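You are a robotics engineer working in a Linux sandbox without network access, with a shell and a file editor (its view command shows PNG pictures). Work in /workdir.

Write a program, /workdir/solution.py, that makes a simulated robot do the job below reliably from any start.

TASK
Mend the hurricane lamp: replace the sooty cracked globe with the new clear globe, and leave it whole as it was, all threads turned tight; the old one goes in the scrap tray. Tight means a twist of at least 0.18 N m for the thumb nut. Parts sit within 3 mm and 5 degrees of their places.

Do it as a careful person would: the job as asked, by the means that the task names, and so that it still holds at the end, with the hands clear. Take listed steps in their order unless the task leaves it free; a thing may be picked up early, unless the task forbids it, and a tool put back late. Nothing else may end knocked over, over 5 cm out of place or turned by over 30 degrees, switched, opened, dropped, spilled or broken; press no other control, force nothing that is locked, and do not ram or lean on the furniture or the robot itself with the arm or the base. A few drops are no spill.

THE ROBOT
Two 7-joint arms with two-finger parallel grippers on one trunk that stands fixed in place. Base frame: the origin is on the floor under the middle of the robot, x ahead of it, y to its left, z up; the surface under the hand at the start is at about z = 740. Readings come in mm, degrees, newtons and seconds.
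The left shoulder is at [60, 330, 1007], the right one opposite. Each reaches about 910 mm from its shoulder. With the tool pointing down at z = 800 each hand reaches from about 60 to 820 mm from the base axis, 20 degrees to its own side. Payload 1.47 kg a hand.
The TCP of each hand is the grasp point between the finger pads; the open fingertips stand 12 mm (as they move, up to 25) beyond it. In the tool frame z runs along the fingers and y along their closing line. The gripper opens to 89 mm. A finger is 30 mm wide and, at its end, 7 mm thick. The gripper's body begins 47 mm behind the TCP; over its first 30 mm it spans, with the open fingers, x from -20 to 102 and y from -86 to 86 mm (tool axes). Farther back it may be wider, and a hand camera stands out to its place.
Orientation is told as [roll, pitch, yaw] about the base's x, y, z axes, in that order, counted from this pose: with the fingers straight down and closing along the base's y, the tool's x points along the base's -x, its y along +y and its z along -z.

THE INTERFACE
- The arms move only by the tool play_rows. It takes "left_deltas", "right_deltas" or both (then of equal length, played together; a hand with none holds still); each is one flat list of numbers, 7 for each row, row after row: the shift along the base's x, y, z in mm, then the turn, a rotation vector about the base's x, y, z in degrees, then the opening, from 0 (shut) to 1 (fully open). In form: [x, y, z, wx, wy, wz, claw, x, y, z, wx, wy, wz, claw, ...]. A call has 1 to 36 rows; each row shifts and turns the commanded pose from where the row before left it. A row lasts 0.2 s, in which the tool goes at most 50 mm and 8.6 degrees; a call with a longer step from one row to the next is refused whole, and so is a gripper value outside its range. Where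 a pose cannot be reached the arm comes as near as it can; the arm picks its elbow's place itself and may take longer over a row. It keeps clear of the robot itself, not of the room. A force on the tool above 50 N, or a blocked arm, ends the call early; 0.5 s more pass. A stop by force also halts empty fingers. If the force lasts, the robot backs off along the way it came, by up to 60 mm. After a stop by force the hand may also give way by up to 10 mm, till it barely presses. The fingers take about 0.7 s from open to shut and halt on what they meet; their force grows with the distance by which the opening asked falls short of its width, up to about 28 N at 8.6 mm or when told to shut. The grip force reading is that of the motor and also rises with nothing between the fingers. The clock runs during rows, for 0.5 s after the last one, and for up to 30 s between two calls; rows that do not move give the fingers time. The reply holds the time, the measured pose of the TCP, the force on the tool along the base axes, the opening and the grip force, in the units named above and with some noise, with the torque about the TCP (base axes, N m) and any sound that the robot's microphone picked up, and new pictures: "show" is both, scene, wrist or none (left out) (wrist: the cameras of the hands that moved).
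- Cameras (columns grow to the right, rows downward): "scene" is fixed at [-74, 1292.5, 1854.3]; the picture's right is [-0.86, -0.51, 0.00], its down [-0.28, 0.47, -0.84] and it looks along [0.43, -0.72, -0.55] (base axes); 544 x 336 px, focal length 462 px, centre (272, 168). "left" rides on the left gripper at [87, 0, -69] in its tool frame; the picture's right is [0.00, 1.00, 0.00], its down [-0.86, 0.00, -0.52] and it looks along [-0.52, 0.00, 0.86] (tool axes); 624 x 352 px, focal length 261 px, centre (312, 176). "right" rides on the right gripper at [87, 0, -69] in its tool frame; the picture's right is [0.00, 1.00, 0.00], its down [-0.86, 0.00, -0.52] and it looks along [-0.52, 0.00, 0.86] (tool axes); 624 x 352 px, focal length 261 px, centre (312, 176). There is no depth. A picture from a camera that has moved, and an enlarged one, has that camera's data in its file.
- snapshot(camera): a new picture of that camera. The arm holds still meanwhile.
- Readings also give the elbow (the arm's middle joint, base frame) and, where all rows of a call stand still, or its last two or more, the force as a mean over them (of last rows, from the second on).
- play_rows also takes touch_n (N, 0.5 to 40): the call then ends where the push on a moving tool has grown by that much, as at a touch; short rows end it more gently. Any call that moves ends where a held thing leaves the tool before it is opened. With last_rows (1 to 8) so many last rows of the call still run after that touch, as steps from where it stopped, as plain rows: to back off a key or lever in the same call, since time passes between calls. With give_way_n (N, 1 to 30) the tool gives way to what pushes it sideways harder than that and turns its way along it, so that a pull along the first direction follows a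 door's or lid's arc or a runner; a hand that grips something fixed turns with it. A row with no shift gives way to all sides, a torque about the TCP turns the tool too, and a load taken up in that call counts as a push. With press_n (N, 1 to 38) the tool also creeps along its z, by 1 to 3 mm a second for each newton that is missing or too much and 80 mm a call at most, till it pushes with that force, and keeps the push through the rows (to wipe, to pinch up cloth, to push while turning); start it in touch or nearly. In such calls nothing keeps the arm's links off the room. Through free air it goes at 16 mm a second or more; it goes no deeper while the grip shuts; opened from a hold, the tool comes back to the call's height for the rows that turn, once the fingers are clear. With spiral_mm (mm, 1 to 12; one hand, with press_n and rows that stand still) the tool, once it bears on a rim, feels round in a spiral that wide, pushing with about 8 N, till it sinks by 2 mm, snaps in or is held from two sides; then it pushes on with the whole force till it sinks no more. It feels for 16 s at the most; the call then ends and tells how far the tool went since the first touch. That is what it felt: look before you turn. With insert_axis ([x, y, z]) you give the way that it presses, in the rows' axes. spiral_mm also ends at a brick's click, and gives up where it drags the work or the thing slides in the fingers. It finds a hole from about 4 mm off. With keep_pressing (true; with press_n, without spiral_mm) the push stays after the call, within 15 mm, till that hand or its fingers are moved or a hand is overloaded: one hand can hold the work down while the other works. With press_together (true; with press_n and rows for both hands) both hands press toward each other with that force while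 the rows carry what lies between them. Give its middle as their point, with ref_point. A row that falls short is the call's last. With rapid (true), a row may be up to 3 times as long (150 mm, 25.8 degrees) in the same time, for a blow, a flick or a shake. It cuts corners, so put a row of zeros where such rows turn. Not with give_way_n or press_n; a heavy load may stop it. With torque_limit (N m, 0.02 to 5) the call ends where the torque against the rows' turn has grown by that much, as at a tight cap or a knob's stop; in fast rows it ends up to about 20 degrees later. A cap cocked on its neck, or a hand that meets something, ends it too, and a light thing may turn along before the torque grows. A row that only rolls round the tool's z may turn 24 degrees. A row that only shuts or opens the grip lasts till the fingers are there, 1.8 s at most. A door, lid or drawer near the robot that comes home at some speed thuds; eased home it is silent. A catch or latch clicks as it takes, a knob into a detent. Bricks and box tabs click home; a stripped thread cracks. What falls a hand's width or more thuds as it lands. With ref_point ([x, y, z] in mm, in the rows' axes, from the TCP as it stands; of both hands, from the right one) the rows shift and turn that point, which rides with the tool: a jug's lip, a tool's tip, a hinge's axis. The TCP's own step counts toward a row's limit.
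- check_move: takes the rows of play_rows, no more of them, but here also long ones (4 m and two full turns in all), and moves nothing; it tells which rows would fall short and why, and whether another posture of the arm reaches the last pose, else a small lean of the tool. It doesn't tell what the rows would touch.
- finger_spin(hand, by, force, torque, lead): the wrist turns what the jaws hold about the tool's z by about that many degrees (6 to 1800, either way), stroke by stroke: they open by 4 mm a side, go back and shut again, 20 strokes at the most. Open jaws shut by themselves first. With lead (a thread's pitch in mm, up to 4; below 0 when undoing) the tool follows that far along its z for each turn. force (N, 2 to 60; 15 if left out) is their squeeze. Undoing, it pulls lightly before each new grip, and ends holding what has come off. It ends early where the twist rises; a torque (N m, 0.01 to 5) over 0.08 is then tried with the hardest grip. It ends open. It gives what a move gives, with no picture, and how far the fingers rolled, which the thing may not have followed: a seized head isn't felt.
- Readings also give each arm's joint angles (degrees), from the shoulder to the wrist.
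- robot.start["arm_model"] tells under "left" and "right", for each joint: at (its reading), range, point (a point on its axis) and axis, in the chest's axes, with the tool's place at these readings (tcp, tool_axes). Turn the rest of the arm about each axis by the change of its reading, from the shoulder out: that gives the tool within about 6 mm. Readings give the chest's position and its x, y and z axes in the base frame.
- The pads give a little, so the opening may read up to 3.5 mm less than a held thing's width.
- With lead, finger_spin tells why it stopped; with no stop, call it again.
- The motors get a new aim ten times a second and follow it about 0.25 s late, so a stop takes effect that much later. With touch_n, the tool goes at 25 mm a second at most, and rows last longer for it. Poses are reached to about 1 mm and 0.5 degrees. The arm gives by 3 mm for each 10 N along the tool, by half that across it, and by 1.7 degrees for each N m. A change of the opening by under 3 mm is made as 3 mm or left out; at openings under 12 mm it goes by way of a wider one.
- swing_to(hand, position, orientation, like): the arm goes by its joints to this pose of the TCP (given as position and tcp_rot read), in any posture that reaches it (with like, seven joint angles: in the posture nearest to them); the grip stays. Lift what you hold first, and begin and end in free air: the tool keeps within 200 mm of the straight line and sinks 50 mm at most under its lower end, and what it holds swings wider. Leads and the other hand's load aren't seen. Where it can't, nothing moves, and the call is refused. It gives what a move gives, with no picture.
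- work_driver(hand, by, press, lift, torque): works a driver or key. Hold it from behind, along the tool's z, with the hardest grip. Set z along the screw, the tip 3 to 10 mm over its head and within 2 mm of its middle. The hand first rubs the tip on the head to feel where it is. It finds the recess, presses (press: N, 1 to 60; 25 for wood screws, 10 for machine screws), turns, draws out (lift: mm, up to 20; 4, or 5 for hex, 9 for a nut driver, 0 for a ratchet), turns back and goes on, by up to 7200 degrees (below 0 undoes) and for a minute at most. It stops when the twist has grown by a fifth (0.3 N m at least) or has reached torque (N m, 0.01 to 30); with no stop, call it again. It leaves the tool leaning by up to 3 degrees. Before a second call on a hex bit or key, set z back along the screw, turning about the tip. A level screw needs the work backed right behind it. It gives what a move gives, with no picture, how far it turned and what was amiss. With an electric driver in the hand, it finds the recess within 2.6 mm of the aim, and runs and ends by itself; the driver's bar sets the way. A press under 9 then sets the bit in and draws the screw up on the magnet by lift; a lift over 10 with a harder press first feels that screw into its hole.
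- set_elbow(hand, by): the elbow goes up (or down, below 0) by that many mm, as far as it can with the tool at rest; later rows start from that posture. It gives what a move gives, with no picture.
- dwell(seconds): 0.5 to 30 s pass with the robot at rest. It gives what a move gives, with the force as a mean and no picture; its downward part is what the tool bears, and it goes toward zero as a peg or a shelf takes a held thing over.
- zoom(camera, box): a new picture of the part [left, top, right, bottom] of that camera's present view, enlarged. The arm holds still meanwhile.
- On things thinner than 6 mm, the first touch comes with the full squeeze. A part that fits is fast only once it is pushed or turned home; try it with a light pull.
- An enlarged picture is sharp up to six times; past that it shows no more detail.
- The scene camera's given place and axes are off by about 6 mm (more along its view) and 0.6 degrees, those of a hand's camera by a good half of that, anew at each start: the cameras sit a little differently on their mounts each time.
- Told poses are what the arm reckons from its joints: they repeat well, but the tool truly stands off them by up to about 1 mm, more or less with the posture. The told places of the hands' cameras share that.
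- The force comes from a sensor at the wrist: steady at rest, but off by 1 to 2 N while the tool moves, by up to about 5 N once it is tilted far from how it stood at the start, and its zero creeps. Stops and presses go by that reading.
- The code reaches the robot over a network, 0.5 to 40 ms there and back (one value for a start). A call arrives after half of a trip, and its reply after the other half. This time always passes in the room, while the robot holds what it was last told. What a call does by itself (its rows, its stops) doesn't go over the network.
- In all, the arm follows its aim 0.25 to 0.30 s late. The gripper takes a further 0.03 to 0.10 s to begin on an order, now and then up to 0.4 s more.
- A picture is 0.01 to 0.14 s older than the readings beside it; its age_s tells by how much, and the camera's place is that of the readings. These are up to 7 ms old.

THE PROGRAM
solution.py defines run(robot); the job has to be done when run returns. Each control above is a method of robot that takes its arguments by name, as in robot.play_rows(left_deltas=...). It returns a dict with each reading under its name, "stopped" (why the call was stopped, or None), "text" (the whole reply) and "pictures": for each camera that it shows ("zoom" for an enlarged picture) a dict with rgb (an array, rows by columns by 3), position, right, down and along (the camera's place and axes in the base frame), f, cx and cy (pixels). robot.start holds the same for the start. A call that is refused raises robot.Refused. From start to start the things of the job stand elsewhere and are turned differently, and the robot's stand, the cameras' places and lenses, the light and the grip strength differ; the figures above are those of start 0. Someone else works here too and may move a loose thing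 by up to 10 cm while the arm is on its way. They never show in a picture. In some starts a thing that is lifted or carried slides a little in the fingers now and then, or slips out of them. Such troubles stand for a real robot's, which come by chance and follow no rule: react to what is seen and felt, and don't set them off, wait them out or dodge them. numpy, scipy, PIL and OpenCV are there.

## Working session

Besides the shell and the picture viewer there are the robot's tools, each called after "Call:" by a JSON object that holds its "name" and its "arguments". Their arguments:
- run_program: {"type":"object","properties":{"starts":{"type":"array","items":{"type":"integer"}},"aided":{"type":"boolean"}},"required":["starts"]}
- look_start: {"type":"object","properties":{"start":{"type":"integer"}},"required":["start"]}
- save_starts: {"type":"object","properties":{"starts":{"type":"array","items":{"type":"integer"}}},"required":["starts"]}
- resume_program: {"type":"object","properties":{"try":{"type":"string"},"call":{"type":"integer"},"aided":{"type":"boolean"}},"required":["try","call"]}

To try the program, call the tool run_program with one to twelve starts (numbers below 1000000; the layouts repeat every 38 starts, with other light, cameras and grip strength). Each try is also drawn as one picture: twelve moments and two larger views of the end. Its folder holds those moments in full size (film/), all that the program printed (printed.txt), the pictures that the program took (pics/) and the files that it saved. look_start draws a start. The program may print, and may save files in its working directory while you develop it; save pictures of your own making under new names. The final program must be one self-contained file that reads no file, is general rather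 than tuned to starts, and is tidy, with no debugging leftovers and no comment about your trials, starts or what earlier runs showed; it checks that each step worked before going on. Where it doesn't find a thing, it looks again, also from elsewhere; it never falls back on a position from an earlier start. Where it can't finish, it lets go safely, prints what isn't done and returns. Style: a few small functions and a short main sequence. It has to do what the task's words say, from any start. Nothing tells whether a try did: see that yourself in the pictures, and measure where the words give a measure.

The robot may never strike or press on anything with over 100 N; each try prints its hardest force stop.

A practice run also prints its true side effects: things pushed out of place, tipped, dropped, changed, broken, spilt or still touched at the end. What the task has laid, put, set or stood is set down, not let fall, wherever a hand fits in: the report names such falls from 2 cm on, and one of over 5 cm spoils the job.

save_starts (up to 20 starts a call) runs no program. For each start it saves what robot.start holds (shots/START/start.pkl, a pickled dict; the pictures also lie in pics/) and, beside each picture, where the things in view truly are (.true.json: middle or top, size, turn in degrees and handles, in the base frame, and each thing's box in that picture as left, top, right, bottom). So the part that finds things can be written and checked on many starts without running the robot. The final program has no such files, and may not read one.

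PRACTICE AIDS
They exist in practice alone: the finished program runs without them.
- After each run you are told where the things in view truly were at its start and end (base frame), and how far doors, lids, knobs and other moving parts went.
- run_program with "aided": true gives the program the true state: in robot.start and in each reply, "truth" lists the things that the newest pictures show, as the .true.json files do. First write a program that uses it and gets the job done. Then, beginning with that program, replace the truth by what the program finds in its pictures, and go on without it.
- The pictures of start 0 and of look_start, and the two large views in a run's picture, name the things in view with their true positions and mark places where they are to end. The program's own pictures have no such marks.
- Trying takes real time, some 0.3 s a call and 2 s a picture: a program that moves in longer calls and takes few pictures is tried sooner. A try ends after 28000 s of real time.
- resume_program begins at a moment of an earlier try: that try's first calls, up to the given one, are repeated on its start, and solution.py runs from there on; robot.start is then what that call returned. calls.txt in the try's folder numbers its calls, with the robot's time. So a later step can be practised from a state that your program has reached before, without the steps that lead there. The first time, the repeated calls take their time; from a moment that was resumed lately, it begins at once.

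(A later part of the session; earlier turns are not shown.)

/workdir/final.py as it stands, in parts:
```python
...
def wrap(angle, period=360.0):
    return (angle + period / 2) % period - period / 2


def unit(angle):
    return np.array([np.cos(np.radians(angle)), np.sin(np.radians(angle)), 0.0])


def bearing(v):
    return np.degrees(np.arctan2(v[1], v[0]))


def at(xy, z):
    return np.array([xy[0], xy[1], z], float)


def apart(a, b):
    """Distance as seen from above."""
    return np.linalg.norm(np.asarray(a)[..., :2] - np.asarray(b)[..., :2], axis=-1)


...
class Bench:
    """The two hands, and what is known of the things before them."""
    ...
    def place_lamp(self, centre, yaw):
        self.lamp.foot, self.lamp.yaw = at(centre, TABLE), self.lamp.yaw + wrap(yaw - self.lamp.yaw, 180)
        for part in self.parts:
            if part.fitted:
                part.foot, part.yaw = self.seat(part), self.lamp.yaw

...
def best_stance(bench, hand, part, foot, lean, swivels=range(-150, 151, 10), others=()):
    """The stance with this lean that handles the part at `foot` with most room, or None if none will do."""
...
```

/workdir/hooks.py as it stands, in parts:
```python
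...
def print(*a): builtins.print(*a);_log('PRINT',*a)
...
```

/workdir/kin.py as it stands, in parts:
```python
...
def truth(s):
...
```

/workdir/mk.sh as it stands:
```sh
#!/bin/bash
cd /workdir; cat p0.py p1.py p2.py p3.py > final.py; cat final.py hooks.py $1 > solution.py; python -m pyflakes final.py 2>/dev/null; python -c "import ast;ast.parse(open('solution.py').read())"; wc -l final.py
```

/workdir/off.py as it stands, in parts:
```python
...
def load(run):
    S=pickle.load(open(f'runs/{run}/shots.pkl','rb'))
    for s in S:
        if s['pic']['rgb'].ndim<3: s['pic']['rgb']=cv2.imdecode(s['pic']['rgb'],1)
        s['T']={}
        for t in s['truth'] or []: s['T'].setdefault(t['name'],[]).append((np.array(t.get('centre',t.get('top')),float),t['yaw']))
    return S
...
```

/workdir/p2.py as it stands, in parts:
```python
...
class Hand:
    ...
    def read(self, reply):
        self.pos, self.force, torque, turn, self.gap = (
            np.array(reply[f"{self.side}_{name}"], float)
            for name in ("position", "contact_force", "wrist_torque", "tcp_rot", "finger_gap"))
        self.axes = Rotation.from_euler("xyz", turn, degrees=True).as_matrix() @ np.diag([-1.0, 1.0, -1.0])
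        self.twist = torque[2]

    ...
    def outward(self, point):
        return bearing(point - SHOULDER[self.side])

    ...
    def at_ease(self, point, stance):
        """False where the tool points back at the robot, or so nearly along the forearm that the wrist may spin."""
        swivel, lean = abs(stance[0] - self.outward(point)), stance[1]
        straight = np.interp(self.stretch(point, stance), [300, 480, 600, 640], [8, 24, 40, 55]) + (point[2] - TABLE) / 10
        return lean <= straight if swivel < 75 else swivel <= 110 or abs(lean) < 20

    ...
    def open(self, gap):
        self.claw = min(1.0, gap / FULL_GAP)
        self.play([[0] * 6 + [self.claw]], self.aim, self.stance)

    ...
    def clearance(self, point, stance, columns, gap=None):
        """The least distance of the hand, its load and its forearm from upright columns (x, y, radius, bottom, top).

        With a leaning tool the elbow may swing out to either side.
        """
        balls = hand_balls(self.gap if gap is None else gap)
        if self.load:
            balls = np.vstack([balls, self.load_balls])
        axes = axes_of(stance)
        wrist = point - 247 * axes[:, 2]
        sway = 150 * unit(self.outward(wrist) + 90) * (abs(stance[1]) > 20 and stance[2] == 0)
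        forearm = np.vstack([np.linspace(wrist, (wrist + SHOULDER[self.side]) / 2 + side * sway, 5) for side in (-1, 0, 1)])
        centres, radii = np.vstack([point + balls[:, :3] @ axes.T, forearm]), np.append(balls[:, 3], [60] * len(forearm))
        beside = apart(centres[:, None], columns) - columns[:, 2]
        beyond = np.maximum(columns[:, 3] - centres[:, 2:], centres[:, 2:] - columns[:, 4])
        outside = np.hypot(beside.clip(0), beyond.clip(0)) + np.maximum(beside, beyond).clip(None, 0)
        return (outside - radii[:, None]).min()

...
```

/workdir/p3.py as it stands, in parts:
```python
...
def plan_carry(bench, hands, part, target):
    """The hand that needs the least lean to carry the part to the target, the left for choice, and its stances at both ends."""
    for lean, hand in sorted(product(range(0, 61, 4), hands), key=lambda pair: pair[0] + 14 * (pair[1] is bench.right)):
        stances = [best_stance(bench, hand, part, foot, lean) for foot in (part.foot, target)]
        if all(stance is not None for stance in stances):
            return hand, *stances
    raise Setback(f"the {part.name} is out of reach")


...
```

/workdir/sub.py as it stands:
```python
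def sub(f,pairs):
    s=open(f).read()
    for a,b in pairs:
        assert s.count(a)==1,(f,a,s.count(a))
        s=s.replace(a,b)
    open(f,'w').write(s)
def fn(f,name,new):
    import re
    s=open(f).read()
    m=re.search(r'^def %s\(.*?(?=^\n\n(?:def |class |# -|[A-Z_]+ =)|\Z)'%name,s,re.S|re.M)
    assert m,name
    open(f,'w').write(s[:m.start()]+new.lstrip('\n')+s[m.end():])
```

```bash
cd /workdir && export OMP_NUM_THREADS=1 OPENBLAS_NUM_THREADS=1; python - <<'E'
from sub import *
sub('p2.py',[("sway = 150 *","sway = 120 *"),
('''        swivel, lean = abs(stance[0] - self.outward(point)), stance[1]
''','''        swivel, lean = abs(wrap(stance[0] + 180 * (stance[1] < 0) - self.outward(point))), abs(stance[1])
'''),("swivel <= 110 or abs(lean) < 20","swivel <= 110 or lean < 20")])
E
./mk.sh; cat > t5.py <<'E'
import pickle,sys
exec(open('final.py').read())
from kin import truth
rng=np.random.default_rng(1)
res=[]
for s in range(0,38):
    class R: start=pickle.load(open(f'shots/{s}/start.pkl','rb'))
    t=truth(s);L,ly=t['lamp tank'];b=Bench(R);b.place_lamp(L,ly);b.tray.foot=at(t['scrap tray'][0],740);b.new.fitted=True;b.old.fitted=False;b.old.foot=b.tray.foot;b.place_lamp(L,ly)
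    for k in range(3):
        n=b.nuts[k%2];n.fitted=False;d=rng.uniform(78,130);a=rng.uniform(-45,45);n.foot=b.lamp.foot+d*unit(b.lamp.yaw+180*(k%2)+a)
        if apart(n.foot,b.tray.foot)<100: continue
        def f(leans,hands):
            for l in leans:
                for h in hands:
                    st=best_stance(b,h,n,n.foot,l)
                    if st is not None: return h.side[0],l,round(st[0]-h.outward(n.foot))
        r=(f(range(0,61,4),[b.left,b.right]),f(range(0,-33,-4),[b.left,b.right]))
        res.append(r)
        if r[0] is None: print(s,'d%.0f a%.0f'%(d,a),'dir %.0f'%wrap(bearing(n.foot-b.lamp.foot)-b.left.outward(n.foot)),r)
print(len(res),sum(r[0] is None for r in res),sum(r[0] is None and r[1] is None for r in res))
E
time python t5.py
```

```text
1288 final.py
0 d85 a40 dir 179 (None, ('r', -8, 100))
0 d94 a-7 dir -40 (None, None)
1 d121 a-8 dir -33 (None, ('l', -8, -40))
1 d117 a3 dir -23 (None, None)
2 d95 a26 dir -27 (None, None)
2 d85 a-9 dir -58 (None, None)
3 d89 a-21 dir 43 (None, None)
4 d86 a42 dir 128 (None, ('l', -4, 130))
6 d80 a3 dir 60 (None, None)
8 d86 a29 dir 131 (None, None)
8 d88 a27 dir 129 (None, None)
9 d88 a-38 dir -33 (None, None)
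9 d124 a-3 dir -2 (None, None)
10 d92 a-44 dir 35 (None, None)
10 d112 a20 dir -67 (None, ('l', -8, -60))
11 d89 a13 dir 90 (None, None)
11 d86 a-2 dir 77 (None, None)
12 d125 a-7 dir -49 (None, ('l', -8, 0))
12 d113 a38 dir -12 (None, None)
14 d98 a-16 dir -4 (None, None)
15 d92 a-7 dir -21 (None, None)
16 d84 a12 dir -30 (None, None)
17 d106 a-27 dir 27 (None, None)
18 d91 a-38 dir 65 (None, ('l', -8, 60))
18 d91 a24 dir -38 (None, None)
20 d108 a31 dir -0 (None, None)
20 d101 a-12 dir -37 (None, None)
21 d84 a-27 dir -90 (None, None)
21 d93 a-17 dir 81 (None, None)
21 d94 a7 dir -57 (None, None)
23 d114 a0 dir -39 (None, None)
23 d82 a-1 dir 128 (None, None)
23 d89 a-33 dir -71 (None, None)
24 d93 a24 dir -54 (None, None)
25 d93 a31 dir 138 (None, ('r', -12, 70))
25 d84 a21 dir -38 (None, None)
26 d88 a-10 dir 52 (None, None)
26 d90 a31 dir -71 (None, None)
28 d88 a44 dir 134 (None, ('l', -4, 140))
29 d79 a-1 dir -89 (None, None)
30 d89 a36 dir -49 (None, None)
30 d79 a-18 dir 64 (None, None)
32 d97 a23 dir -47 (None, None)
32 d79 a-5 dir 88 (None, None)
33 d85 a-25 dir -66 (None, None)
33 d119 a9 dir -32 (None, None)
35 d82 a42 dir 4 (None, None)
35 d106 a10 dir -22 (None, None)
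36 d80 a-28 dir 24 (None, None)
36 d86 a41 dir 87 (None, ('l', -8, 90))
37 d86 a1 dir -61 (None, None)
37 d85 a20 dir 123 (None, None)
112 52 43
real	1m23.649s
user	1m23.170s
sys	0m0.195s
```

```bash
cd /workdir && python - <<'E'
from sub import *
sub('p3.py',[("sorted(product(range(0, 61, 4), hands), key=lambda pair: pair[0] + 14 * (pair[1] is bench.right))","sorted(product(range(-12, 61, 4), hands), key=lambda pair: abs(pair[0] - 1) + 14 * (pair[1] is bench.right))")])
E
./mk.sh; for f in 0 1 2 3; do cp p$f.py p${f}_v3.py; done
```

```text
1288 final.py
```

Call:
{"name": "run_program", "arguments": {"starts": [88,90,91,92,94,96,97,98,99,100,101,103], "aided": true}}

```text
start 88: the program ran to its end; ended at 892 s after 575 calls; force stops 0; side effects: none; picture: runs/038_start88/film.png
truly, at the start (base frame, mm): lamp tank middle [583.0, 227.0, 831.0], turned -63.0 degrees; clear globe middle [445.0, 11.0, 795.0], turned 164.0 degrees; lamp crown middle [583.0, 227.0, 934.0], turned -63.0 degrees; thumb nut middle [552.0, 287.0, 918.0], turned -63.0 degrees; thumb nut middle [613.0, 166.0, 918.0], turned -63.0 degrees; sooty cracked globe middle [583.0, 227.0, 851.0], turned -63.0 degrees; scrap tray top [658.0, -18.0, 744.0], turned 66.0 degrees
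truly, at the end (base frame, mm): lamp tank middle [588.0, 228.0, 831.0], turned -57.0 degrees; clear globe middle [589.0, 229.0, 851.0], turned -176.0 degrees; lamp crown middle [588.0, 228.0, 934.0], turned -57.0 degrees; thumb nut middle [551.0, 285.0, 918.0], turned 88.0 degrees; thumb nut middle [624.0, 171.0, 918.0], turned 53.0 degrees; sooty cracked globe middle [657.0, -18.0, 799.0], turned -67.0 degrees; scrap tray top [658.0, -18.0, 744.0], turned 66.0 degrees
The lamp is mended.

start 90: the program ran to its end; ended at 883 s after 558 calls; force stops 0; side effects: none; picture: runs/038_start90/film.png
truly, at the start (base frame, mm): lamp tank middle [554.0, 176.0, 831.0], turned -6.0 degrees; clear globe middle [551.0, 26.0, 795.0], turned -34.0 degrees; lamp crown middle [554.0, 176.0, 934.0], turned -6.0 degrees; thumb nut middle [486.0, 184.0, 918.0], turned -6.0 degrees; thumb nut middle [621.0, 169.0, 918.0], turned -6.0 degrees; sooty cracked globe middle [554.0, 176.0, 851.0], turned -6.0 degrees; scrap tray top [716.0, -25.0, 744.0], turned -66.0 degrees
truly, at the end (base frame, mm): lamp tank middle [553.0, 171.0, 831.0], turned -8.0 degrees; clear globe middle [553.0, 171.0, 851.0], turned -26.0 degrees; lamp crown middle [552.0, 171.0, 934.0], turned -7.0 degrees; thumb nut middle [485.0, 180.0, 918.0], turned 126.0 degrees; thumb nut middle [620.0, 162.0, 918.0], turned 117.0 degrees; sooty cracked globe middle [717.0, -25.0, 799.0], turned -12.0 degrees; scrap tray top [716.0, -25.0, 744.0], turned -66.0 degrees; perch ring middle [615.0, 570.0, 746.0], turned -90.0 degrees
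The lamp is mended.

start 91: the program ran to its end; ended at 1009 s after 635 calls; force stops 0; side effects: none; picture: runs/038_start91/film.png
truly, at the start (base frame, mm): lamp tank middle [599.0, 216.0, 831.0], turned -29.0 degrees; clear globe middle [579.0, -23.0, 795.0], turned -86.0 degrees; lamp crown middle [599.0, 216.0, 934.0], turned -29.0 degrees; thumb nut middle [540.0, 249.0, 918.0], turned -29.0 degrees; thumb nut middle [658.0, 183.0, 918.0], turned -29.0 degrees; sooty cracked globe middle [599.0, 216.0, 851.0], turned -29.0 degrees; scrap tray top [742.0, 4.0, 744.0], turned 15.0 degrees
truly, at the end (base frame, mm): lamp tank middle [602.0, 215.0, 831.0], turned -30.0 degrees; clear globe middle [602.0, 215.0, 851.0], turned -65.0 degrees; lamp crown middle [602.0, 215.0, 934.0], turned -30.0 degrees; thumb nut middle [543.0, 250.0, 918.0], turned 125.0 degrees; thumb nut middle [661.0, 181.0, 918.0], turned 127.0 degrees; sooty cracked globe middle [745.0, 4.0, 799.0], turned -43.0 degrees; scrap tray top [742.0, 4.0, 744.0], turned 15.0 degrees
scrap old globe: an outline is not clear in the picture
scrap old globe: an outline is not clear in the picture
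scrap old globe: an outline is not clear in the picture
The lamp is mended.

start 92: the program ran to its end; ended at 1227 s after 764 calls; force stops 0; side effects: none; picture: runs/038_start92/film.png
truly, at the start (base frame, mm): lamp tank middle [553.0, 185.0, 831.0], turned -63.0 degrees; clear globe middle [763.0, 126.0, 795.0], turned -142.0 degrees; lamp crown middle [553.0, 185.0, 934.0], turned -63.0 degrees; thumb nut middle [522.0, 246.0, 918.0], turned -63.0 degrees; thumb nut middle [584.0, 125.0, 918.0], turned -63.0 degrees; sooty cracked globe middle [553.0, 185.0, 851.0], turned -63.0 degrees; scrap tray top [727.0, -50.0, 744.0], turned -67.0 degrees
truly, at the end (base frame, mm): lamp tank middle [549.0, 189.0, 831.0], turned -60.0 degrees; clear globe middle [548.0, 190.0, 851.0], turned -150.0 degrees; lamp crown middle [548.0, 189.0, 934.0], turned -60.0 degrees; thumb nut middle [514.0, 248.0, 918.0], turned 66.0 degrees; thumb nut middle [583.0, 131.0, 918.0], turned 76.0 degrees; sooty cracked globe middle [727.0, -50.0, 799.0], turned -63.0 degrees; scrap tray top [727.0, -50.0, 744.0], turned -67.0 degrees
fit crown: the crown hangs badly in the fingers
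fit crown: the crown does not go down over the stud
start nut: an outline is not clear in the picture
The lamp is mended.

start 94: the program ran to its end; ended at 952 s after 608 calls; force stops 0; side effects: none; picture: runs/038_start94/film.png
truly, at the start (base frame, mm): lamp tank middle [572.0, 145.0, 831.0], turned -88.0 degrees; clear globe middle [534.0, -19.0, 795.0], turned 135.0 degrees; lamp crown middle [572.0, 145.0, 934.0], turned -88.0 degrees; thumb nut middle [571.0, 213.0, 918.0], turned -88.0 degrees; thumb nut middle [574.0, 77.0, 918.0], turned -88.0 degrees; sooty cracked globe middle [572.0, 145.0, 851.0], turned -88.0 degrees; scrap tray top [767.0, -90.0, 744.0], turned 169.0 degrees
truly, at the end (base frame, mm): lamp tank middle [575.0, 140.0, 831.0], turned -84.0 degrees; clear globe middle [574.0, 140.0, 851.0], turned 141.0 degrees; lamp crown middle [574.0, 140.0, 934.0], turned -84.0 degrees; thumb nut middle [568.0, 208.0, 918.0], turned 56.0 degrees; thumb nut middle [581.0, 73.0, 918.0], turned -115.0 degrees; sooty cracked globe middle [780.0, -88.0, 799.0], turned -127.0 degrees; scrap tray top [767.0, -90.0, 744.0], turned 169.0 degrees
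start nut: the thumb nut is not where it was
The lamp is mended.

start 96: the program ran to its end; ended at 888 s after 574 calls; force stops 0; side effects: none; picture: runs/038_start96/film.png
truly, at the start (base frame, mm): lamp tank middle [627.0, 142.0, 831.0], turned -49.0 degrees; clear globe middle [505.0, -29.0, 795.0], turned -117.0 degrees; lamp crown middle [627.0, 142.0, 934.0], turned -49.0 degrees; thumb nut middle [582.0, 193.0, 918.0], turned -49.0 degrees; thumb nut middle [671.0, 91.0, 918.0], turned -49.0 degrees; sooty cracked globe middle [627.0, 142.0, 851.0], turned -49.0 degrees; scrap tray top [692.0, -123.0, 744.0], turned -87.0 degrees
truly, at the end (base frame, mm): lamp tank middle [624.0, 149.0, 831.0], turned -38.0 degrees; clear globe middle [624.0, 148.0, 851.0], turned -96.0 degrees; lamp crown middle [624.0, 149.0, 934.0], turned -38.0 degrees; thumb nut middle [570.0, 191.0, 918.0], turned 74.0 degrees; thumb nut middle [677.0, 107.0, 918.0], turned 73.0 degrees; sooty cracked globe middle [695.0, -122.0, 799.0], turned -54.0 degrees; scrap tray top [692.0, -123.0, 744.0], turned -87.0 degrees; perch ring middle [615.0, 520.0, 746.0], turned -90.0 degrees
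The lamp is mended.

start 97: the program ran to its end; ended at 861 s after 565 calls; force stops 0; side effects: none; picture: runs/038_start97/film.png
truly, at the start (base frame, mm): lamp tank middle [576.0, 185.0, 831.0], turned -88.0 degrees; clear globe middle [450.0, 2.0, 795.0], turned -80.0 degrees; lamp crown middle [576.0, 185.0, 934.0], turned -88.0 degrees; thumb nut middle [574.0, 252.0, 918.0], turned -88.0 degrees; thumb nut middle [578.0, 117.0, 918.0], turned -88.0 degrees; sooty cracked globe middle [576.0, 185.0, 851.0], turned -88.0 degrees; scrap tray top [670.0, 8.0, 744.0], turned -80.0 degrees
truly, at the end (base frame, mm): lamp tank middle [579.0, 189.0, 831.0], turned -82.0 degrees; clear globe middle [580.0, 189.0, 851.0], turned -78.0 degrees; lamp crown middle [579.0, 189.0, 934.0], turned -82.0 degrees; thumb nut middle [570.0, 256.0, 918.0], turned 56.0 degrees; thumb nut middle [588.0, 121.0, 918.0], turned 26.0 degrees; sooty cracked globe middle [669.0, 7.0, 799.0], turned -72.0 degrees; perch ring middle [565.0, 520.0, 746.0], turned -90.0 degrees
The lamp is mended.

start 98: the program ran to its end; ended at 987 s after 638 calls; force stops 0; side effects: none; picture: runs/038_start98/film.png
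truly, at the start (base frame, mm): lamp tank middle [595.0, 72.0, 831.0], turned -93.0 degrees; clear globe middle [597.0, -113.0, 795.0], turned 11.0 degrees; lamp crown middle [595.0, 72.0, 934.0], turned -93.0 degrees; thumb nut middle [598.0, 140.0, 918.0], turned -93.0 degrees; thumb nut middle [592.0, 4.0, 918.0], turned -93.0 degrees; sooty cracked globe middle [595.0, 72.0, 851.0], turned -93.0 degrees; scrap tray top [776.0, -92.0, 744.0], turned -60.0 degrees
truly, at the end (base frame, mm): lamp tank middle [594.0, 69.0, 831.0], turned -92.0 degrees; clear globe middle [594.0, 68.0, 851.0], turned 41.0 degrees; lamp crown middle [594.0, 69.0, 934.0], turned -92.0 degrees; thumb nut middle [596.0, 137.0, 918.0], turned 69.0 degrees; thumb nut middle [592.0, 1.0, 918.0], turned 61.0 degrees
fit new globe: the fingers missed the new globe
The lamp is mended.

start 99: the program ran to its end; ended at 905 s after 571 calls; force stops 0; side effects: none; picture: runs/038_start99/film.png
truly, at the start (base frame, mm): lamp tank middle [658.0, 150.0, 831.0], turned -62.0 degrees; clear globe middle [494.0, -11.0, 795.0], turned 168.0 degrees; lamp crown middle [658.0, 150.0, 934.0], turned -62.0 degrees; thumb nut middle [627.0, 211.0, 918.0], turned -62.0 degrees; thumb nut middle [690.0, 90.0, 918.0], turned -62.0 degrees; sooty cracked globe middle [658.0, 150.0, 851.0], turned -62.0 degrees; scrap tray top [712.0, -109.0, 744.0], turned -89.0 degrees
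truly, at the end (base frame, mm): lamp tank middle [658.0, 145.0, 831.0], turned -59.0 degrees; clear globe middle [659.0, 144.0, 851.0], turned -175.0 degrees; lamp crown middle [658.0, 145.0, 934.0], turned -59.0 degrees; thumb nut middle [623.0, 203.0, 918.0], turned 87.0 degrees; thumb nut middle [693.0, 86.0, 918.0], turned 65.0 degrees; sooty cracked globe middle [725.0, -111.0, 799.0], turned -63.0 degrees; scrap tray top [712.0, -109.0, 744.0], turned -89.0 degrees; perch ring middle [615.0, 520.0, 746.0], turned -90.0 degrees
The lamp is mended.

start 100: the program ran to its end; ended at 900 s after 556 calls; force stops 0; side effects: none; picture: runs/038_start100/film.png
truly, at the start (base frame, mm): lamp tank middle [629.0, 234.0, 831.0], turned -95.0 degrees; clear globe middle [474.0, -10.0, 795.0], turned 179.0 degrees; lamp crown middle [629.0, 234.0, 934.0], turned -95.0 degrees; thumb nut middle [636.0, 301.0, 918.0], turned -95.0 degrees; thumb nut middle [623.0, 166.0, 918.0], turned -95.0 degrees; sooty cracked globe middle [629.0, 234.0, 851.0], turned -95.0 degrees; scrap tray top [795.0, -49.0, 744.0], turned 67.0 degrees
truly, at the end (base frame, mm): lamp tank middle [631.0, 241.0, 831.0], turned -95.0 degrees; clear globe middle [632.0, 241.0, 851.0], turned 168.0 degrees; lamp crown middle [631.0, 241.0, 934.0], turned -95.0 degrees; thumb nut middle [637.0, 309.0, 918.0], turned 44.0 degrees; thumb nut middle [625.0, 173.0, 918.0], turned 33.0 degrees; sooty cracked globe middle [798.0, -49.0, 799.0], turned -51.0 degrees; scrap tray top [795.0, -49.0, 744.0], turned 67.0 degrees
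The lamp is mended.

start 101: the program ran to its end; ended at 870 s after 572 calls; force stops 0; side effects: none; picture: runs/038_start101/film.png
truly, at the start (base frame, mm): lamp tank middle [480.0, 140.0, 831.0], turned -90.0 degrees; clear globe middle [541.0, -38.0, 795.0], turned 52.0 degrees; lamp crown middle [480.0, 140.0, 934.0], turned -90.0 degrees; thumb nut middle [480.0, 208.0, 918.0], turned -90.0 degrees; thumb nut middle [481.0, 72.0, 918.0], turned -90.0 degrees; sooty cracked globe middle [480.0, 140.0, 851.0], turned -90.0 degrees; scrap tray top [690.0, 44.0, 744.0], turned 7.0 degrees
truly, at the end (base frame, mm): lamp tank middle [475.0, 138.0, 831.0], turned -88.0 degrees; clear globe middle [474.0, 137.0, 851.0], turned 44.0 degrees; lamp crown middle [475.0, 138.0, 934.0], turned -88.0 degrees; thumb nut middle [473.0, 206.0, 918.0], turned 30.0 degrees; thumb nut middle [477.0, 70.0, 918.0], turned 64.0 degrees; sooty cracked globe middle [690.0, 44.0, 799.0], turned -67.0 degrees
The lamp is mended.

start 103: the program ran to its end; ended at 1125 s after 694 calls; force stops 0; side effects: none; picture: runs/038_start103/film.png
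truly, at the start (base frame, mm): lamp tank middle [671.0, 66.0, 831.0], turned -113.0 degrees; clear globe middle [469.0, -129.0, 795.0], turned 170.0 degrees; lamp crown middle [671.0, 66.0, 934.0], turned -113.0 degrees; thumb nut middle [698.0, 129.0, 918.0], turned -113.0 degrees; thumb nut middle [645.0, 3.0, 918.0], turned -113.0 degrees; sooty cracked globe middle [671.0, 66.0, 851.0], turned -113.0 degrees; scrap tray top [699.0, -142.0, 744.0], turned -104.0 degrees
truly, at the end (base frame, mm): lamp tank middle [669.0, 56.0, 831.0], turned -111.0 degrees; clear globe middle [670.0, 56.0, 851.0], turned 145.0 degrees; lamp crown middle [669.0, 55.0, 934.0], turned -111.0 degrees; thumb nut middle [693.0, 119.0, 918.0], turned 28.0 degrees; thumb nut middle [644.0, -8.0, 923.0], turned 175.0 degrees; sooty cracked globe middle [699.0, -143.0, 799.0], turned -65.0 degrees; perch ring middle [565.0, 470.0, 746.0], turned -90.0 degrees; feeder dish middle [555.0, 710.0, 800.0], turned -90.0 degrees
tighten nut: the left hand fell short
tighten nut: the left hand fell short
tighten nut: the left hand fell short
tighten nut: the left hand fell short
tighten nut: the left hand fell short
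tighten nut: the left hand fell short
tighten nut: the left hand fell short
Not done: tighten nut, finish
```

```bash
cd /workdir; ls; ls runs | tail -20; cat mk.sh lg.sh; wc -l p?.py final.py
```

```text
aided1.py
an.py
col.py
dev.py
e1.py
exp.py
final.py
grips.pkl
head.py
hooks.py
kin.py
lg.sh
lib0.py
mk.sh
mock.py
mont.py
motion.py
mounts.pkl
moves.py
mv.py
off.py
ov.py
p0.py
p0_v3.py
p1.py
p1_v2.py
p1_v3.py
p2.py
p2_old.py
p2_v2.py
p2_v3.py
p3.py
p3_old.py
p3_v2.py
p3_v3.py
pics
runs
shots
solution.py
start0
sub.py
sv.py
t.py
t2.py
t3.py
t4.py
t5.py
tab.py
tw.py
v
vis0.py
x.py
036_start77
036_start78
036_start80
036_start81
036_start84
036_start86
036_start87
037_start81
038_start100
038_start101
038_start103
038_start88
038_start90
038_start91
038_start92
038_start94
038_start96
038_start97
038_start98
038_start99
#!/bin/bash
cd /workdir; cat p0.py p1.py p2.py p3.py > final.py; cat final.py hooks.py $1 > solution.py; python -m pyflakes final.py 2>/dev/null; python -c "import ast;ast.parse(open('solution.py').read())"; wc -l final.py
#!/bin/bash
# lg.sh RUN regex [drop-names]
grep -E "$2" runs/$1/log.txt | sed -E "s/(${3:-zzz})\[[^]]*\](T[0-9]+)? ?//g; s/\.0([],)])/\1/g; s/, /,/g; s/  +/ /g" | cut -c1-${W:-200}
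    62 p0.py
   169 p1.py
   225 p2.py
   832 p3.py
  1288 final.py
  2576 total
```

```bash
cd /workdir; cat p0.py p1.py
```

```text
"""Mend the hurricane lamp: nuts and crown off, old globe into the tray, new globe in, crown and nuts back on.

Lengths are in mm and angles in degrees, in the base frame unless a name says otherwise.
"""
from contextlib import suppress
from itertools import product

import cv2
import numpy as np
from scipy import ndimage
from scipy.optimize import least_squares
from scipy.spatial.transform import Rotation

UP = np.array([0.0, 0.0, 1.0])
SHOULDER = {"left": np.array([60.0, 330.0, 1007.0]), "right": np.array([60.0, -330.0, 1007.0])}
FOLDED, STRETCHED = 245.0, 645.0
FULL_GAP = 88.8
CAMERA = np.array([87.0, 0.0, -69.0])

TABLE = 740.0
TABLE_COLOUR = np.array([100.0, 128.0, 126.0])
TRAY_FLOOR = TABLE + 4
GLOBE_SEAT = TABLE + 56
CROWN_SEAT = TABLE + 158
NUT_SEAT = TABLE + 171
STUD_TIP = TABLE + 182
POST_RADIUS = 68.0
GLOBE_HEIGHT = 110.0
NUT_HEIGHT, NUT_FLATS = 14.0, 24.0
THREAD_TURNS, PITCH = 6, 1.0
TIGHT = 0.18
SLIDE = 13.0


class Setback(Exception):
    """A step did not work as meant."""


def wrap(angle, period=360.0):
    return (angle + period / 2) % period - period / 2


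def unit(angle):
    return np.array([np.cos(np.radians(angle)), np.sin(np.radians(angle)), 0.0])


def bearing(v):
    return np.degrees(np.arctan2(v[1], v[0]))


def at(xy, z):
    return np.array([xy[0], xy[1], z], float)


def apart(a, b):
    """Distance as seen from above."""
    return np.linalg.norm(np.asarray(a)[..., :2] - np.asarray(b)[..., :2], axis=-1)


def ramp(value, low, high):
    return np.clip((value - low) / (high - low), 0, 1).astype(np.float32)


# ---------------------------------------------------------------- seeing

def white_balance(picture, otherwise):
    """Gains that give the table its usual green, if the picture shows enough of it."""
    rgb = picture["rgb"].reshape(-1, 3).astype(float)
    green = (rgb[:, 1] > 1.08 * rgb[:, 0]) & (rgb[:, 1] > 0.92 * rgb[:, 2]) & (rgb[:, 1] > 50)
    return TABLE_COLOUR / np.median(rgb[green], axis=0) if green.mean() > 0.2 else otherwise


class View:
    """A picture, split into layers of colour, with its camera."""

    def __init__(self, picture, gain, mount):
        self.told = picture["position"], np.column_stack([picture["right"], picture["down"], picture["along"]])
        self.f, self.middle = picture["f"], np.array([picture["cx"], picture["cy"]]) - 0.5
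        self.remount(mount)
        raw = picture["rgb"].astype(np.float32)
        r, g, b = np.moveaxis(raw * gain.astype(np.float32), 2, 0)
        light = (r + g + b) / 3
        brass = ramp(raw[..., :2].min(2) - raw[..., 2], 5, 45)
        blue = ramp(b - g, 18, 42)
        green = ramp((g - r) / (g + 10), 0.08, 0.13) * (1 - blue)
        self.layers = {
            "seen": np.ones_like(light), "light": light, "brass": brass, "blue": blue, "blue light": ramp(b, 0, 255),
            "paint": blue * ramp(b, 110, 160),
            "gold": brass * ramp(r, 90, 170),
            "bare": green * ramp(light, 165, 150) * ramp(light, 65, 85),
            "white": ramp(light, 150, 175),
            "glass": green * ramp(light, 135, 150),
            "soot": (1 - green) * (1 - blue) * (1 - brass) * ramp(light, 135, 115),
        }

    def hide(self, points):
        """Leave out what this cloud of points covers."""
        cv2.fillConvexPoly(self.layers["seen"], cv2.convexHull(self.pixel(points).astype(np.int32)), 0)

    def remount(self, mount):
        """Correct the told place of the camera by a shift and a turn along its own axes."""
        position, frame = self.told
        self.origin = position + frame @ mount[:3]
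        self.frame = frame @ Rotation.from_rotvec(mount[3:], degrees=True).as_matrix()

    def pixel(self, points):
        local = (points - self.origin) @ self.frame
        return self.middle + self.f * local[..., :2] / np.maximum(local[..., 2:], 1)

    def on_level(self, pixel, z):
        ray = self.frame @ [*(pixel - self.middle) / self.f, 1]
        return self.origin + ray * (z - self.origin[2]) / ray[2]

    def sample(self, layer, points):
        return cv2.remap(self.layers[layer], self.pixel(points).astype(np.float32), None, cv2.INTER_LINEAR)


def grid(centre, half, cell):
    steps = np.arange(-round(half / cell), round(half / cell) + 1) * cell
    return np.stack(np.meshgrid(steps, steps, [0], indexing="ij"), -1)[:, :, 0] + centre


def plan(views, layer, points):
    """What the views together show of a layer at these points; "ridge" stands for thin bright lines."""
    if layer == "ridge":
        cell = points[1, 0, 0] - points[0, 0, 0]
        maps = [view.sample("light", points) for view in views]
        maps = [ramp(ndimage.gaussian_filter(m, 0.8 / cell) - ndimage.gaussian_filter(m, 3.5 / cell), 0, 4) for m in maps]
    else:
        maps = [view.sample(layer, points) for view in views]
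    seen = [view.sample("seen", points) for view in views]
    return (sum(m * s for m, s in zip(maps, seen)) + 0.003) / (sum(seen) + 0.01)


def ring(inner, outer):
    return lambda u, v: (inner <= np.hypot(u, v)) & (np.hypot(u, v) < outer)


def square(inner, outer):
    return lambda u, v: (inner <= np.maximum(abs(u), abs(v))) & (np.maximum(abs(u), abs(v)) < outer)


def bars(along, across):
    """Four rectangles, mirrored about both axes."""
    return lambda u, v: (along[0] <= abs(u)) & (abs(u) < along[1]) & (across[0] <= abs(v)) & (abs(v) < across[1])


def patch(along, across):
    """Two rectangles, mirrored about the first axis."""
    return lambda u, v: (along[0] <= u) & (u < along[1]) & (across[0] <= abs(v)) & (abs(v) < across[1])


class Shape:
    """How a thing looks from above. Each part is (layer, height over its foot, outline, whether the layer is there)."""

    def __init__(self, size, cell, parts, yaws=(0,)):
        self.size, self.cell, self.parts, self.yaws = size, cell, parts, yaws

    def scores(self, views, centre, half):
        """The places round `centre`, how well the thing fits at each (0 to 1), and turned how."""
        points, local = grid(centre, half + self.size, self.cell), grid(0, self.size, self.cell)
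        maps = [plan(views, layer, points + height * UP) for layer, height, _, _ in self.parts]
        scores = np.ones((len(self.yaws), *points.shape[:2]), np.float32)
        for score, yaw in zip(scores, self.yaws):
            for layer_map, (_, _, outline, there) in zip(maps, self.parts):
                mask = outline(local @ unit(yaw), local @ unit(yaw + 90))
                share = cv2.filter2D(layer_map, -1, mask / mask.sum())
                score *= share if there else 1 - share
        return points, scores.max(0) * (apart(points, centre) <= half), np.take(self.yaws, scores.argmax(0))

    def find(self, views, centre, half):
        points, score, yaw = self.scores(views, centre, half)
        best = np.unravel_index(score.argmax(), score.shape)
        return points[best], float(yaw[best]), float(score[best])


TANK = Shape(90, 3, [("blue", 32, ring(44, 57), True), ("bare", 15, ring(72, 88), True)])
POSTS = Shape(74, 1.5, [("brass", 179, bars((66, 70), (0, 2)), True)], np.arange(0, 180, 1.5))
NUTS = Shape(82, 1.5, [("gold", 185, lambda u, v: ring(5, 12)(abs(u) - POST_RADIUS, v), True)], np.arange(0, 180, 1.5))
NUT = Shape(20, 1, [("gold", 14, ring(5, 11), True), ("gold", 14, ring(15, 19), False)])
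BRASS_BIT = Shape(28, 2, [("brass", 10, ring(0, 9), True), ("brass", 10, ring(20, 28), False)])
NUT_ON_EDGE = Shape(17, 0.5, [("brass", 12, patch((-3, 7), (0, 12)), True), ("brass", 12, patch((-7, -3), (0, 6)), True),
                              ("brass", 12, patch((-7, -4), (8, 13)), False), ("brass", 12, patch((8, 11), (0, 13)), False)],
                    np.arange(0, 360, 4))
CROWN = Shape(86, 2, [("blue", 13, bars((36, 80), (0, 10)), True), ("blue", 13, bars((45, 82), (13, 20)), False),
                      ("blue", 13, bars((82, 86), (0, 10)), False), ("blue", 47, ring(0, 21), True)], np.arange(0, 180, 3))
HOLE = Shape(8, 0.5, [("paint", 0, ring(4.6, 7), True), ("paint", 0, ring(0, 3.2), False)])
TRAY = Shape(110, 2, [("white", 4, square(0, 58), True), ("ridge", 25, square(66, 70), True),
                      ("white", 25, square(71, 78), False)], np.arange(0, 90, 3))
RIM = Shape(32, 1.25, [("ridge", 110, ring(24.5, 27), True), ("ridge", 110, ring(29, 32), False)])
NEW_GLOBE = Shape(32, 1.25, RIM.parts + [("glass", 45, ring(0, 32), True)])
OLD_GLOBE = Shape(38, 1.25, RIM.parts[:1] + [("soot", 55, ring(20, 36), True)])
GALLERY = Shape(58, 1.25, [("ridge", 65, ring(31, 34), True), ("blue", 32, ring(46, 57), True)])


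def fit_circle(view, layer, centre, radius, edge=1):
    """Centre and radius of a level circle: a bright line (edge 0), or where the layer ends (1) or begins (-1)."""
    ways = np.array([unit(angle) for angle in range(0, 360, 4)])
    model = np.column_stack([ways[:, :2], np.ones(len(ways))])
    radii = radius + np.arange(-2 - min(2.5, radius / 3), 2 + min(2.5, radius / 3), 0.1)
    for _ in range(2):
        points = centre + ways[:, None] * radii[:, None]
        profile = view.sample(layer, points)
        slope = edge * ndimage.gaussian_filter1d(profile, 3, order=1) if edge else ndimage.gaussian_filter1d(profile, 9, order=2)
        strength = -slope[:, 20:-20] * view.sample("seen", points)[:, 20:-20]
        found, peak = radii[20:-20][strength.argmax(1)], strength.max(1)
        clear = peak > 0.25 * np.percentile(peak, 75)
        fit = least_squares(lambda p: clear * (model @ p - found), [0, 0, radius], loss="cauchy", f_scale=0.2).x
        centre = centre + at(fit, 0)
    if np.mean(clear & (abs(model @ fit - found) < 0.6)) < 0.5:
        raise Setback("an outline is not clear in the picture")
    return centre, fit[2]


def stud_tip(view, guess):
    """The top of the stud nearest to the guess: the end of its brass streak that points away from the camera."""
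    points = grid(at(guess, STUD_TIP), 30, 0.2)
    labels, count = ndimage.label(view.sample("brass", points) > 0.5)
    away = bearing(guess - view.origin)
    tips = []
    for label in range(1, count + 1):
        streak = points[labels == label]
        along, across = streak @ unit(away), streak @ unit(away + 90)
        head = across[along > along.max() - 5]
        if 4.5 < np.ptp(head) < 7.5 and len(head) > 300:
            tips.append(at((along.max() - 2.1) * unit(away) + head.mean() * unit(away + 90), STUD_TIP))
    tip = min(tips, key=lambda t: apart(t, guess), default=None)
    if tip is None or apart(tip, guess) > 15:
        raise Setback("a stud is not in sight")
    return tip
```

```bash
cd /workdir; cat p2.py
```

```text
# ---------------------------------------------------------------- moving

def axes_of(stance):
    """Tool axes for (heading, lean, spin): the fingers lean out along the heading, the side that the camera is on unless spun."""
    heading, lean, spin = stance
    return Rotation.from_euler("ZYZ", [heading, -lean, spin], degrees=True).as_matrix() @ np.diag([1.0, -1.0, -1.0])


def tip_length(gap):
    """How far the fingertips stand beyond the TCP."""
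    return np.interp(gap, [0, 27, 53, 70, 89], [24.4, 25.1, 22.6, 19.0, 12.2])


def hand_balls(gap):
    """Balls (x, y, z, radius), in the tool frame, that stand for the fingers, knuckles, camera and wrist."""
    side = gap / 2
    half = [(x, side + 3.5, z, 4) for x in (-11, 0, 11) for z in (tip_length(gap) - 4, 6)]
    half += [(-6, side + 9, -16, 10), (6, side + 9, -16, 10), (0, side + 22, -55, 20), (84, 28, -69, 19)]
    middle = [(84, 0, -69, 19), (48, 0, -75, 28)] + [(0, 0, z, 46) for z in (-95, -145, -195, -247)]
    return np.array(half + [(x, -y, z, r) for x, y, z, r in half] + middle)


class Hand:
    """One arm. `aim` and `stance` are the pose that it is told to hold; `load` is the part that it carries."""

    def __init__(self, robot, side):
        self.robot, self.side, self.sign = robot, side, 1 if side == "left" else -1
        self.claw, self.stance = 1.0, None
        self.load = self.load_foot = self.load_yaw = self.load_balls = None
        self.gain, self.mount = white_balance(robot.start["pictures"][side], np.ones(3)), np.zeros(6)
        self.read(robot.start)
        self.aim, self.aim_axes = self.pos, self.axes
        self.idle_force, self.idle_twist = self.force, self.twist

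    def read(self, reply):
        self.pos, self.force, torque, turn, self.gap = (
            np.array(reply[f"{self.side}_{name}"], float)
            for name in ("position", "contact_force", "wrist_torque", "tcp_rot", "finger_gap"))
        self.axes = Rotation.from_euler("xyz", turn, degrees=True).as_matrix() @ np.diag([-1.0, 1.0, -1.0])
        self.twist = torque[2]

    def call(self, control, **arguments):
        try:
            return getattr(self.robot, control)(**arguments)
        except self.robot.Refused as refusal:
            raise Setback(f"the robot refused: {refusal}")

    def view(self, picture):
        side, tip = self.gap / 2, tip_length(self.gap) + 1
        finger = np.array([(x, side + y, z) for x in (-15, 15) for y, z in ((0, tip), (8, tip), (0, -45), (40, -45))])
        view = View(picture, self.gain, self.mount)
        for y in (-1, 1):
            view.hide(self.pos + finger * [1, y, 1] @ self.axes.T)
        return view

    def look(self):
        picture = self.call("snapshot", camera=self.side)["pictures"][self.side]
        self.gain = white_balance(picture, self.gain)
        return self.view(picture)

    def zoom(self, view, points, margin):
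        """An enlarged picture of these points; `view` is a look from where the hand is now."""
        corners = np.array([(x, y, 0) for x in (-margin, margin) for y in (-margin, margin)])
        pixels = view.pixel(np.reshape(points, (-1, 1, 3)) + corners).reshape(-1, 2)
        box = np.clip([pixels.min(0), pixels.max(0)], 0, 2 * view.middle + 1)
        return self.view(self.call("zoom", camera=self.side, box=box.ravel().tolist())["pictures"]["zoom"])

    def outward(self, point):
        return bearing(point - SHOULDER[self.side])

    def facing(self, point, swivel=0.0, lean=0.0):
        """The stance at this point with the wrist turned by `swivel` from the middle of its range."""
        return np.array([self.outward(point) + swivel, lean, 0.0])

    def stretch(self, point, stance):
        """How far the wrist joint is from the shoulder in this pose."""
        along = axes_of(stance)[:, 2]
        wrist = point - 247 * along - SHOULDER[self.side]
        across = wrist - (wrist @ along) * along
        return np.linalg.norm(wrist - 76 * across / np.linalg.norm(across))

    def reaches(self, point, stance):
        return FOLDED < self.stretch(point, stance) < STRETCHED

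    def at_ease(self, point, stance):
        """False where the tool points back at the robot, or so nearly along the forearm that the wrist may spin."""
        swivel, lean = abs(wrap(stance[0] + 180 * (stance[1] < 0) - self.outward(point))), abs(stance[1])
        straight = np.interp(self.stretch(point, stance), [300, 480, 600, 640], [8, 24, 40, 55]) + (point[2] - TABLE) / 10
        return lean <= straight if swivel < 75 else swivel <= 110 or lean < 20

    def within_reach(self, point, stance):
        """The point, shifted from or toward the shoulder as far as the arm needs."""
        while self.stretch(point, stance) < FOLDED:
            point = point + 2 * unit(self.outward(point))
        while self.stretch(point, stance) > STRETCHED and apart(point, SHOULDER[self.side]) > 200:
            point = point - 2 * unit(self.outward(point))
        return point

    def swing(self, point, stance, wrist=(0, 70, 0)):
        """Go by the joints, elbow up, with the wrist's joints near the given angles."""
        point, axes = np.array(point, float), axes_of(stance)
        angles = Rotation.from_matrix(axes @ np.diag([-1.0, 1.0, -1.0])).as_euler("xyz", degrees=True)
        posture = [-self.sign * float(self.outward(point)), 10, 0, 100, *wrist]
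        self.read(self.call("swing_to", hand=self.side, position=point.tolist(), orientation=angles.tolist(), like=posture))
        self.aim, self.aim_axes, self.stance = point, axes, np.array(stance, float)

    def play(self, rows, point, stance, **options):
        """Play the rows that lead to this pose; False if a touch or a torque that was asked for ended them."""
        for first in range(0, len(rows), 36):
            flat = [float(value) for row in rows[first:first + 36] for value in row]
            reply = self.call("play_rows", **{self.side + "_deltas": flat}, **options)
            self.read(reply)
            if reply["stopped"]:
                break
        stop = reply["stopped"] or ""
        self.aim, self.aim_axes = point, axes_of(stance)
        if stop:
            passed = np.linspace(self.stance, stance, 200)
            stance = max(passed, key=lambda s: np.sum(axes_of(s) * self.axes))
            self.aim_axes = axes_of(stance) if "row's line" in stop else self.axes
        self.stance = stance
        if stop or "press_n" in options or np.linalg.norm(self.force) < 3:
            self.aim = np.clip(point, self.pos - 0.5, self.pos + 0.5)
        if self.load and (self.gap < self.load.width / 3 or "left the tool" in stop):
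            name, self.load.lost, self.load = self.load.name, True, None
            raise Setback(f"the {name} slipped out of the fingers")
        if stop and "asked" not in stop:
            raise Setback(stop)
        if not stop and "press_n" not in options and np.linalg.norm(self.pos - point) > 8:
            raise Setback(f"the {self.side} hand fell short")
        return not stop

    def move(self, point, stance=None, step=30.0, turn=7.0, rest=0, **options):
        stance = self.stance if stance is None else np.array(stance, float)
        askew = Rotation.from_matrix(self.aim_axes @ axes_of(self.stance).T).as_rotvec(degrees=True)
        angle = abs(stance - self.stance).sum() + np.linalg.norm(askew)
        count = int(np.ceil(max(1, np.linalg.norm(point - self.aim) / step, angle / turn)))
        axes = [Rotation.from_rotvec(rest_of, degrees=True).as_matrix() @ axes_of(passed)
                for rest_of, passed in zip(np.linspace(askew, 0, count + 1), np.linspace(self.stance, stance, count + 1))]
        turns = [Rotation.from_matrix(new @ old.T).as_rotvec(degrees=True) for old, new in zip(axes, axes[1:])]
        rows = [[*(point - self.aim) / count, *turn, self.claw] for turn in turns]
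        return self.play(rows + [[0] * 6 + [self.claw]] * rest, point, stance, **options)

    def roll(self, angle, rise=0.0, turn=24.0, rest=0, **options):
        """Turn the upright tool about its own axis, counterclockwise as seen from above."""
        if not np.allclose(self.aim_axes, axes_of(self.stance)):
            self.move(self.aim)
        count = int(np.ceil(max(1, abs(angle) / turn)))
        rows = [[0, 0, rise / count, 0, 0, angle / count, self.claw]] * count + [[0] * 6 + [self.claw]] * rest
        return self.play(rows, self.aim + rise * UP, self.stance + [angle, 0, 0], **options)

    def swivel_to(self, swivel):
        self.roll(self.outward(self.aim) + swivel - self.stance[0])

    def settle(self, point):
        """Go to the point, and make good what the arm is then seen to miss it by."""
        self.move(point, step=10)
        for _ in range(3):
            if apart(self.pos, point) > 0.25:
                self.move(self.aim + at(point - self.pos, 0))

    def creep(self, point, touch=6):
        """Approach gently; nothing should be in the way."""
        if not self.move(point, step=5, touch_n=touch):
            raise Setback(f"something is in the way of the {self.side} hand")

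    def lower(self, point, tries=3):
        """Go down until something bears the hand, and tell how far above the point that is."""
        for _ in range(tries):
            if self.move(point - 7 * UP, step=1.2, touch_n=3):
                raise Setback(f"nothing bears the {self.load.name}")
            if self.pos[2] - point[2] < 3:
                break
        return self.pos[2] - point[2]

    def open(self, gap):
        self.claw = min(1.0, gap / FULL_GAP)
        self.play([[0] * 6 + [self.claw]], self.aim, self.stance)

    def grasp(self, part):
        self.idle_force, self.idle_twist = self.force, self.twist
        self.open(0)
        if not (9 if part.tilt == 90 else part.width - 5) < self.gap < part.width + 3:
            raise Setback(f"the fingers missed the {part.name}")

    def take(self, part):
        """Note how the part sits in the fingers, and keep room under it in case it slides."""
        self.load, self.load_yaw = part, part.yaw - self.stance[0]
        self.load_foot = (part.foot - self.pos) @ self.axes
        underside = np.vstack([part.underside(), part.underside() - SLIDE * UP])
        self.load_balls = np.pad((underside - self.pos) @ self.axes, ((0, 0), (0, 1)))

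    def release(self):
        part, self.load = self.load, None
        part.foot, part.yaw = self.pos + self.axes @ self.load_foot, self.stance[0] + self.load_yaw
        self.open(part.width + 15)

    def carrying_to(self, foot, stance):
        """Where the TCP is when the load stands at `foot`."""
        return foot - axes_of(stance) @ self.load_foot

    def clearance(self, point, stance, columns, gap=None):
        """The least distance of the hand, its load and its forearm from upright columns (x, y, radius, bottom, top).

        With a leaning tool the elbow may swing out to either side.
        """
        balls = hand_balls(self.gap if gap is None else gap)
        if self.load:
            balls = np.vstack([balls, self.load_balls])
        axes = axes_of(stance)
        wrist = point - 247 * axes[:, 2]
        sway = 120 * unit(self.outward(wrist) + 90) * (abs(stance[1]) > 20 and stance[2] == 0)
        forearm = np.vstack([np.linspace(wrist, (wrist + SHOULDER[self.side]) / 2 + side * sway, 5) for side in (-1, 0, 1)])
        centres, radii = np.vstack([point + balls[:, :3] @ axes.T, forearm]), np.append(balls[:, 3], [60] * len(forearm))
        beside = apart(centres[:, None], columns) - columns[:, 2]
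        beyond = np.maximum(columns[:, 3] - centres[:, 2:], centres[:, 2:] - columns[:, 4])
        outside = np.hypot(beside.clip(0), beyond.clip(0)) + np.maximum(beside, beyond).clip(None, 0)
        return (outside - radii[:, None]).min()

    def way_clearance(self, start, end, columns, gap=None):
        """The least clearance on the straight way between two poses (point, stance)."""
        count = int(np.linalg.norm(end[0] - start[0]) / 10 + abs(end[1] - start[1]).sum() / 6) + 2
        way = zip(np.linspace(start[0], end[0], count), np.linspace(start[1], end[1], count))
        return min(self.clearance(point, stance, columns, gap) for point, stance in way)
```

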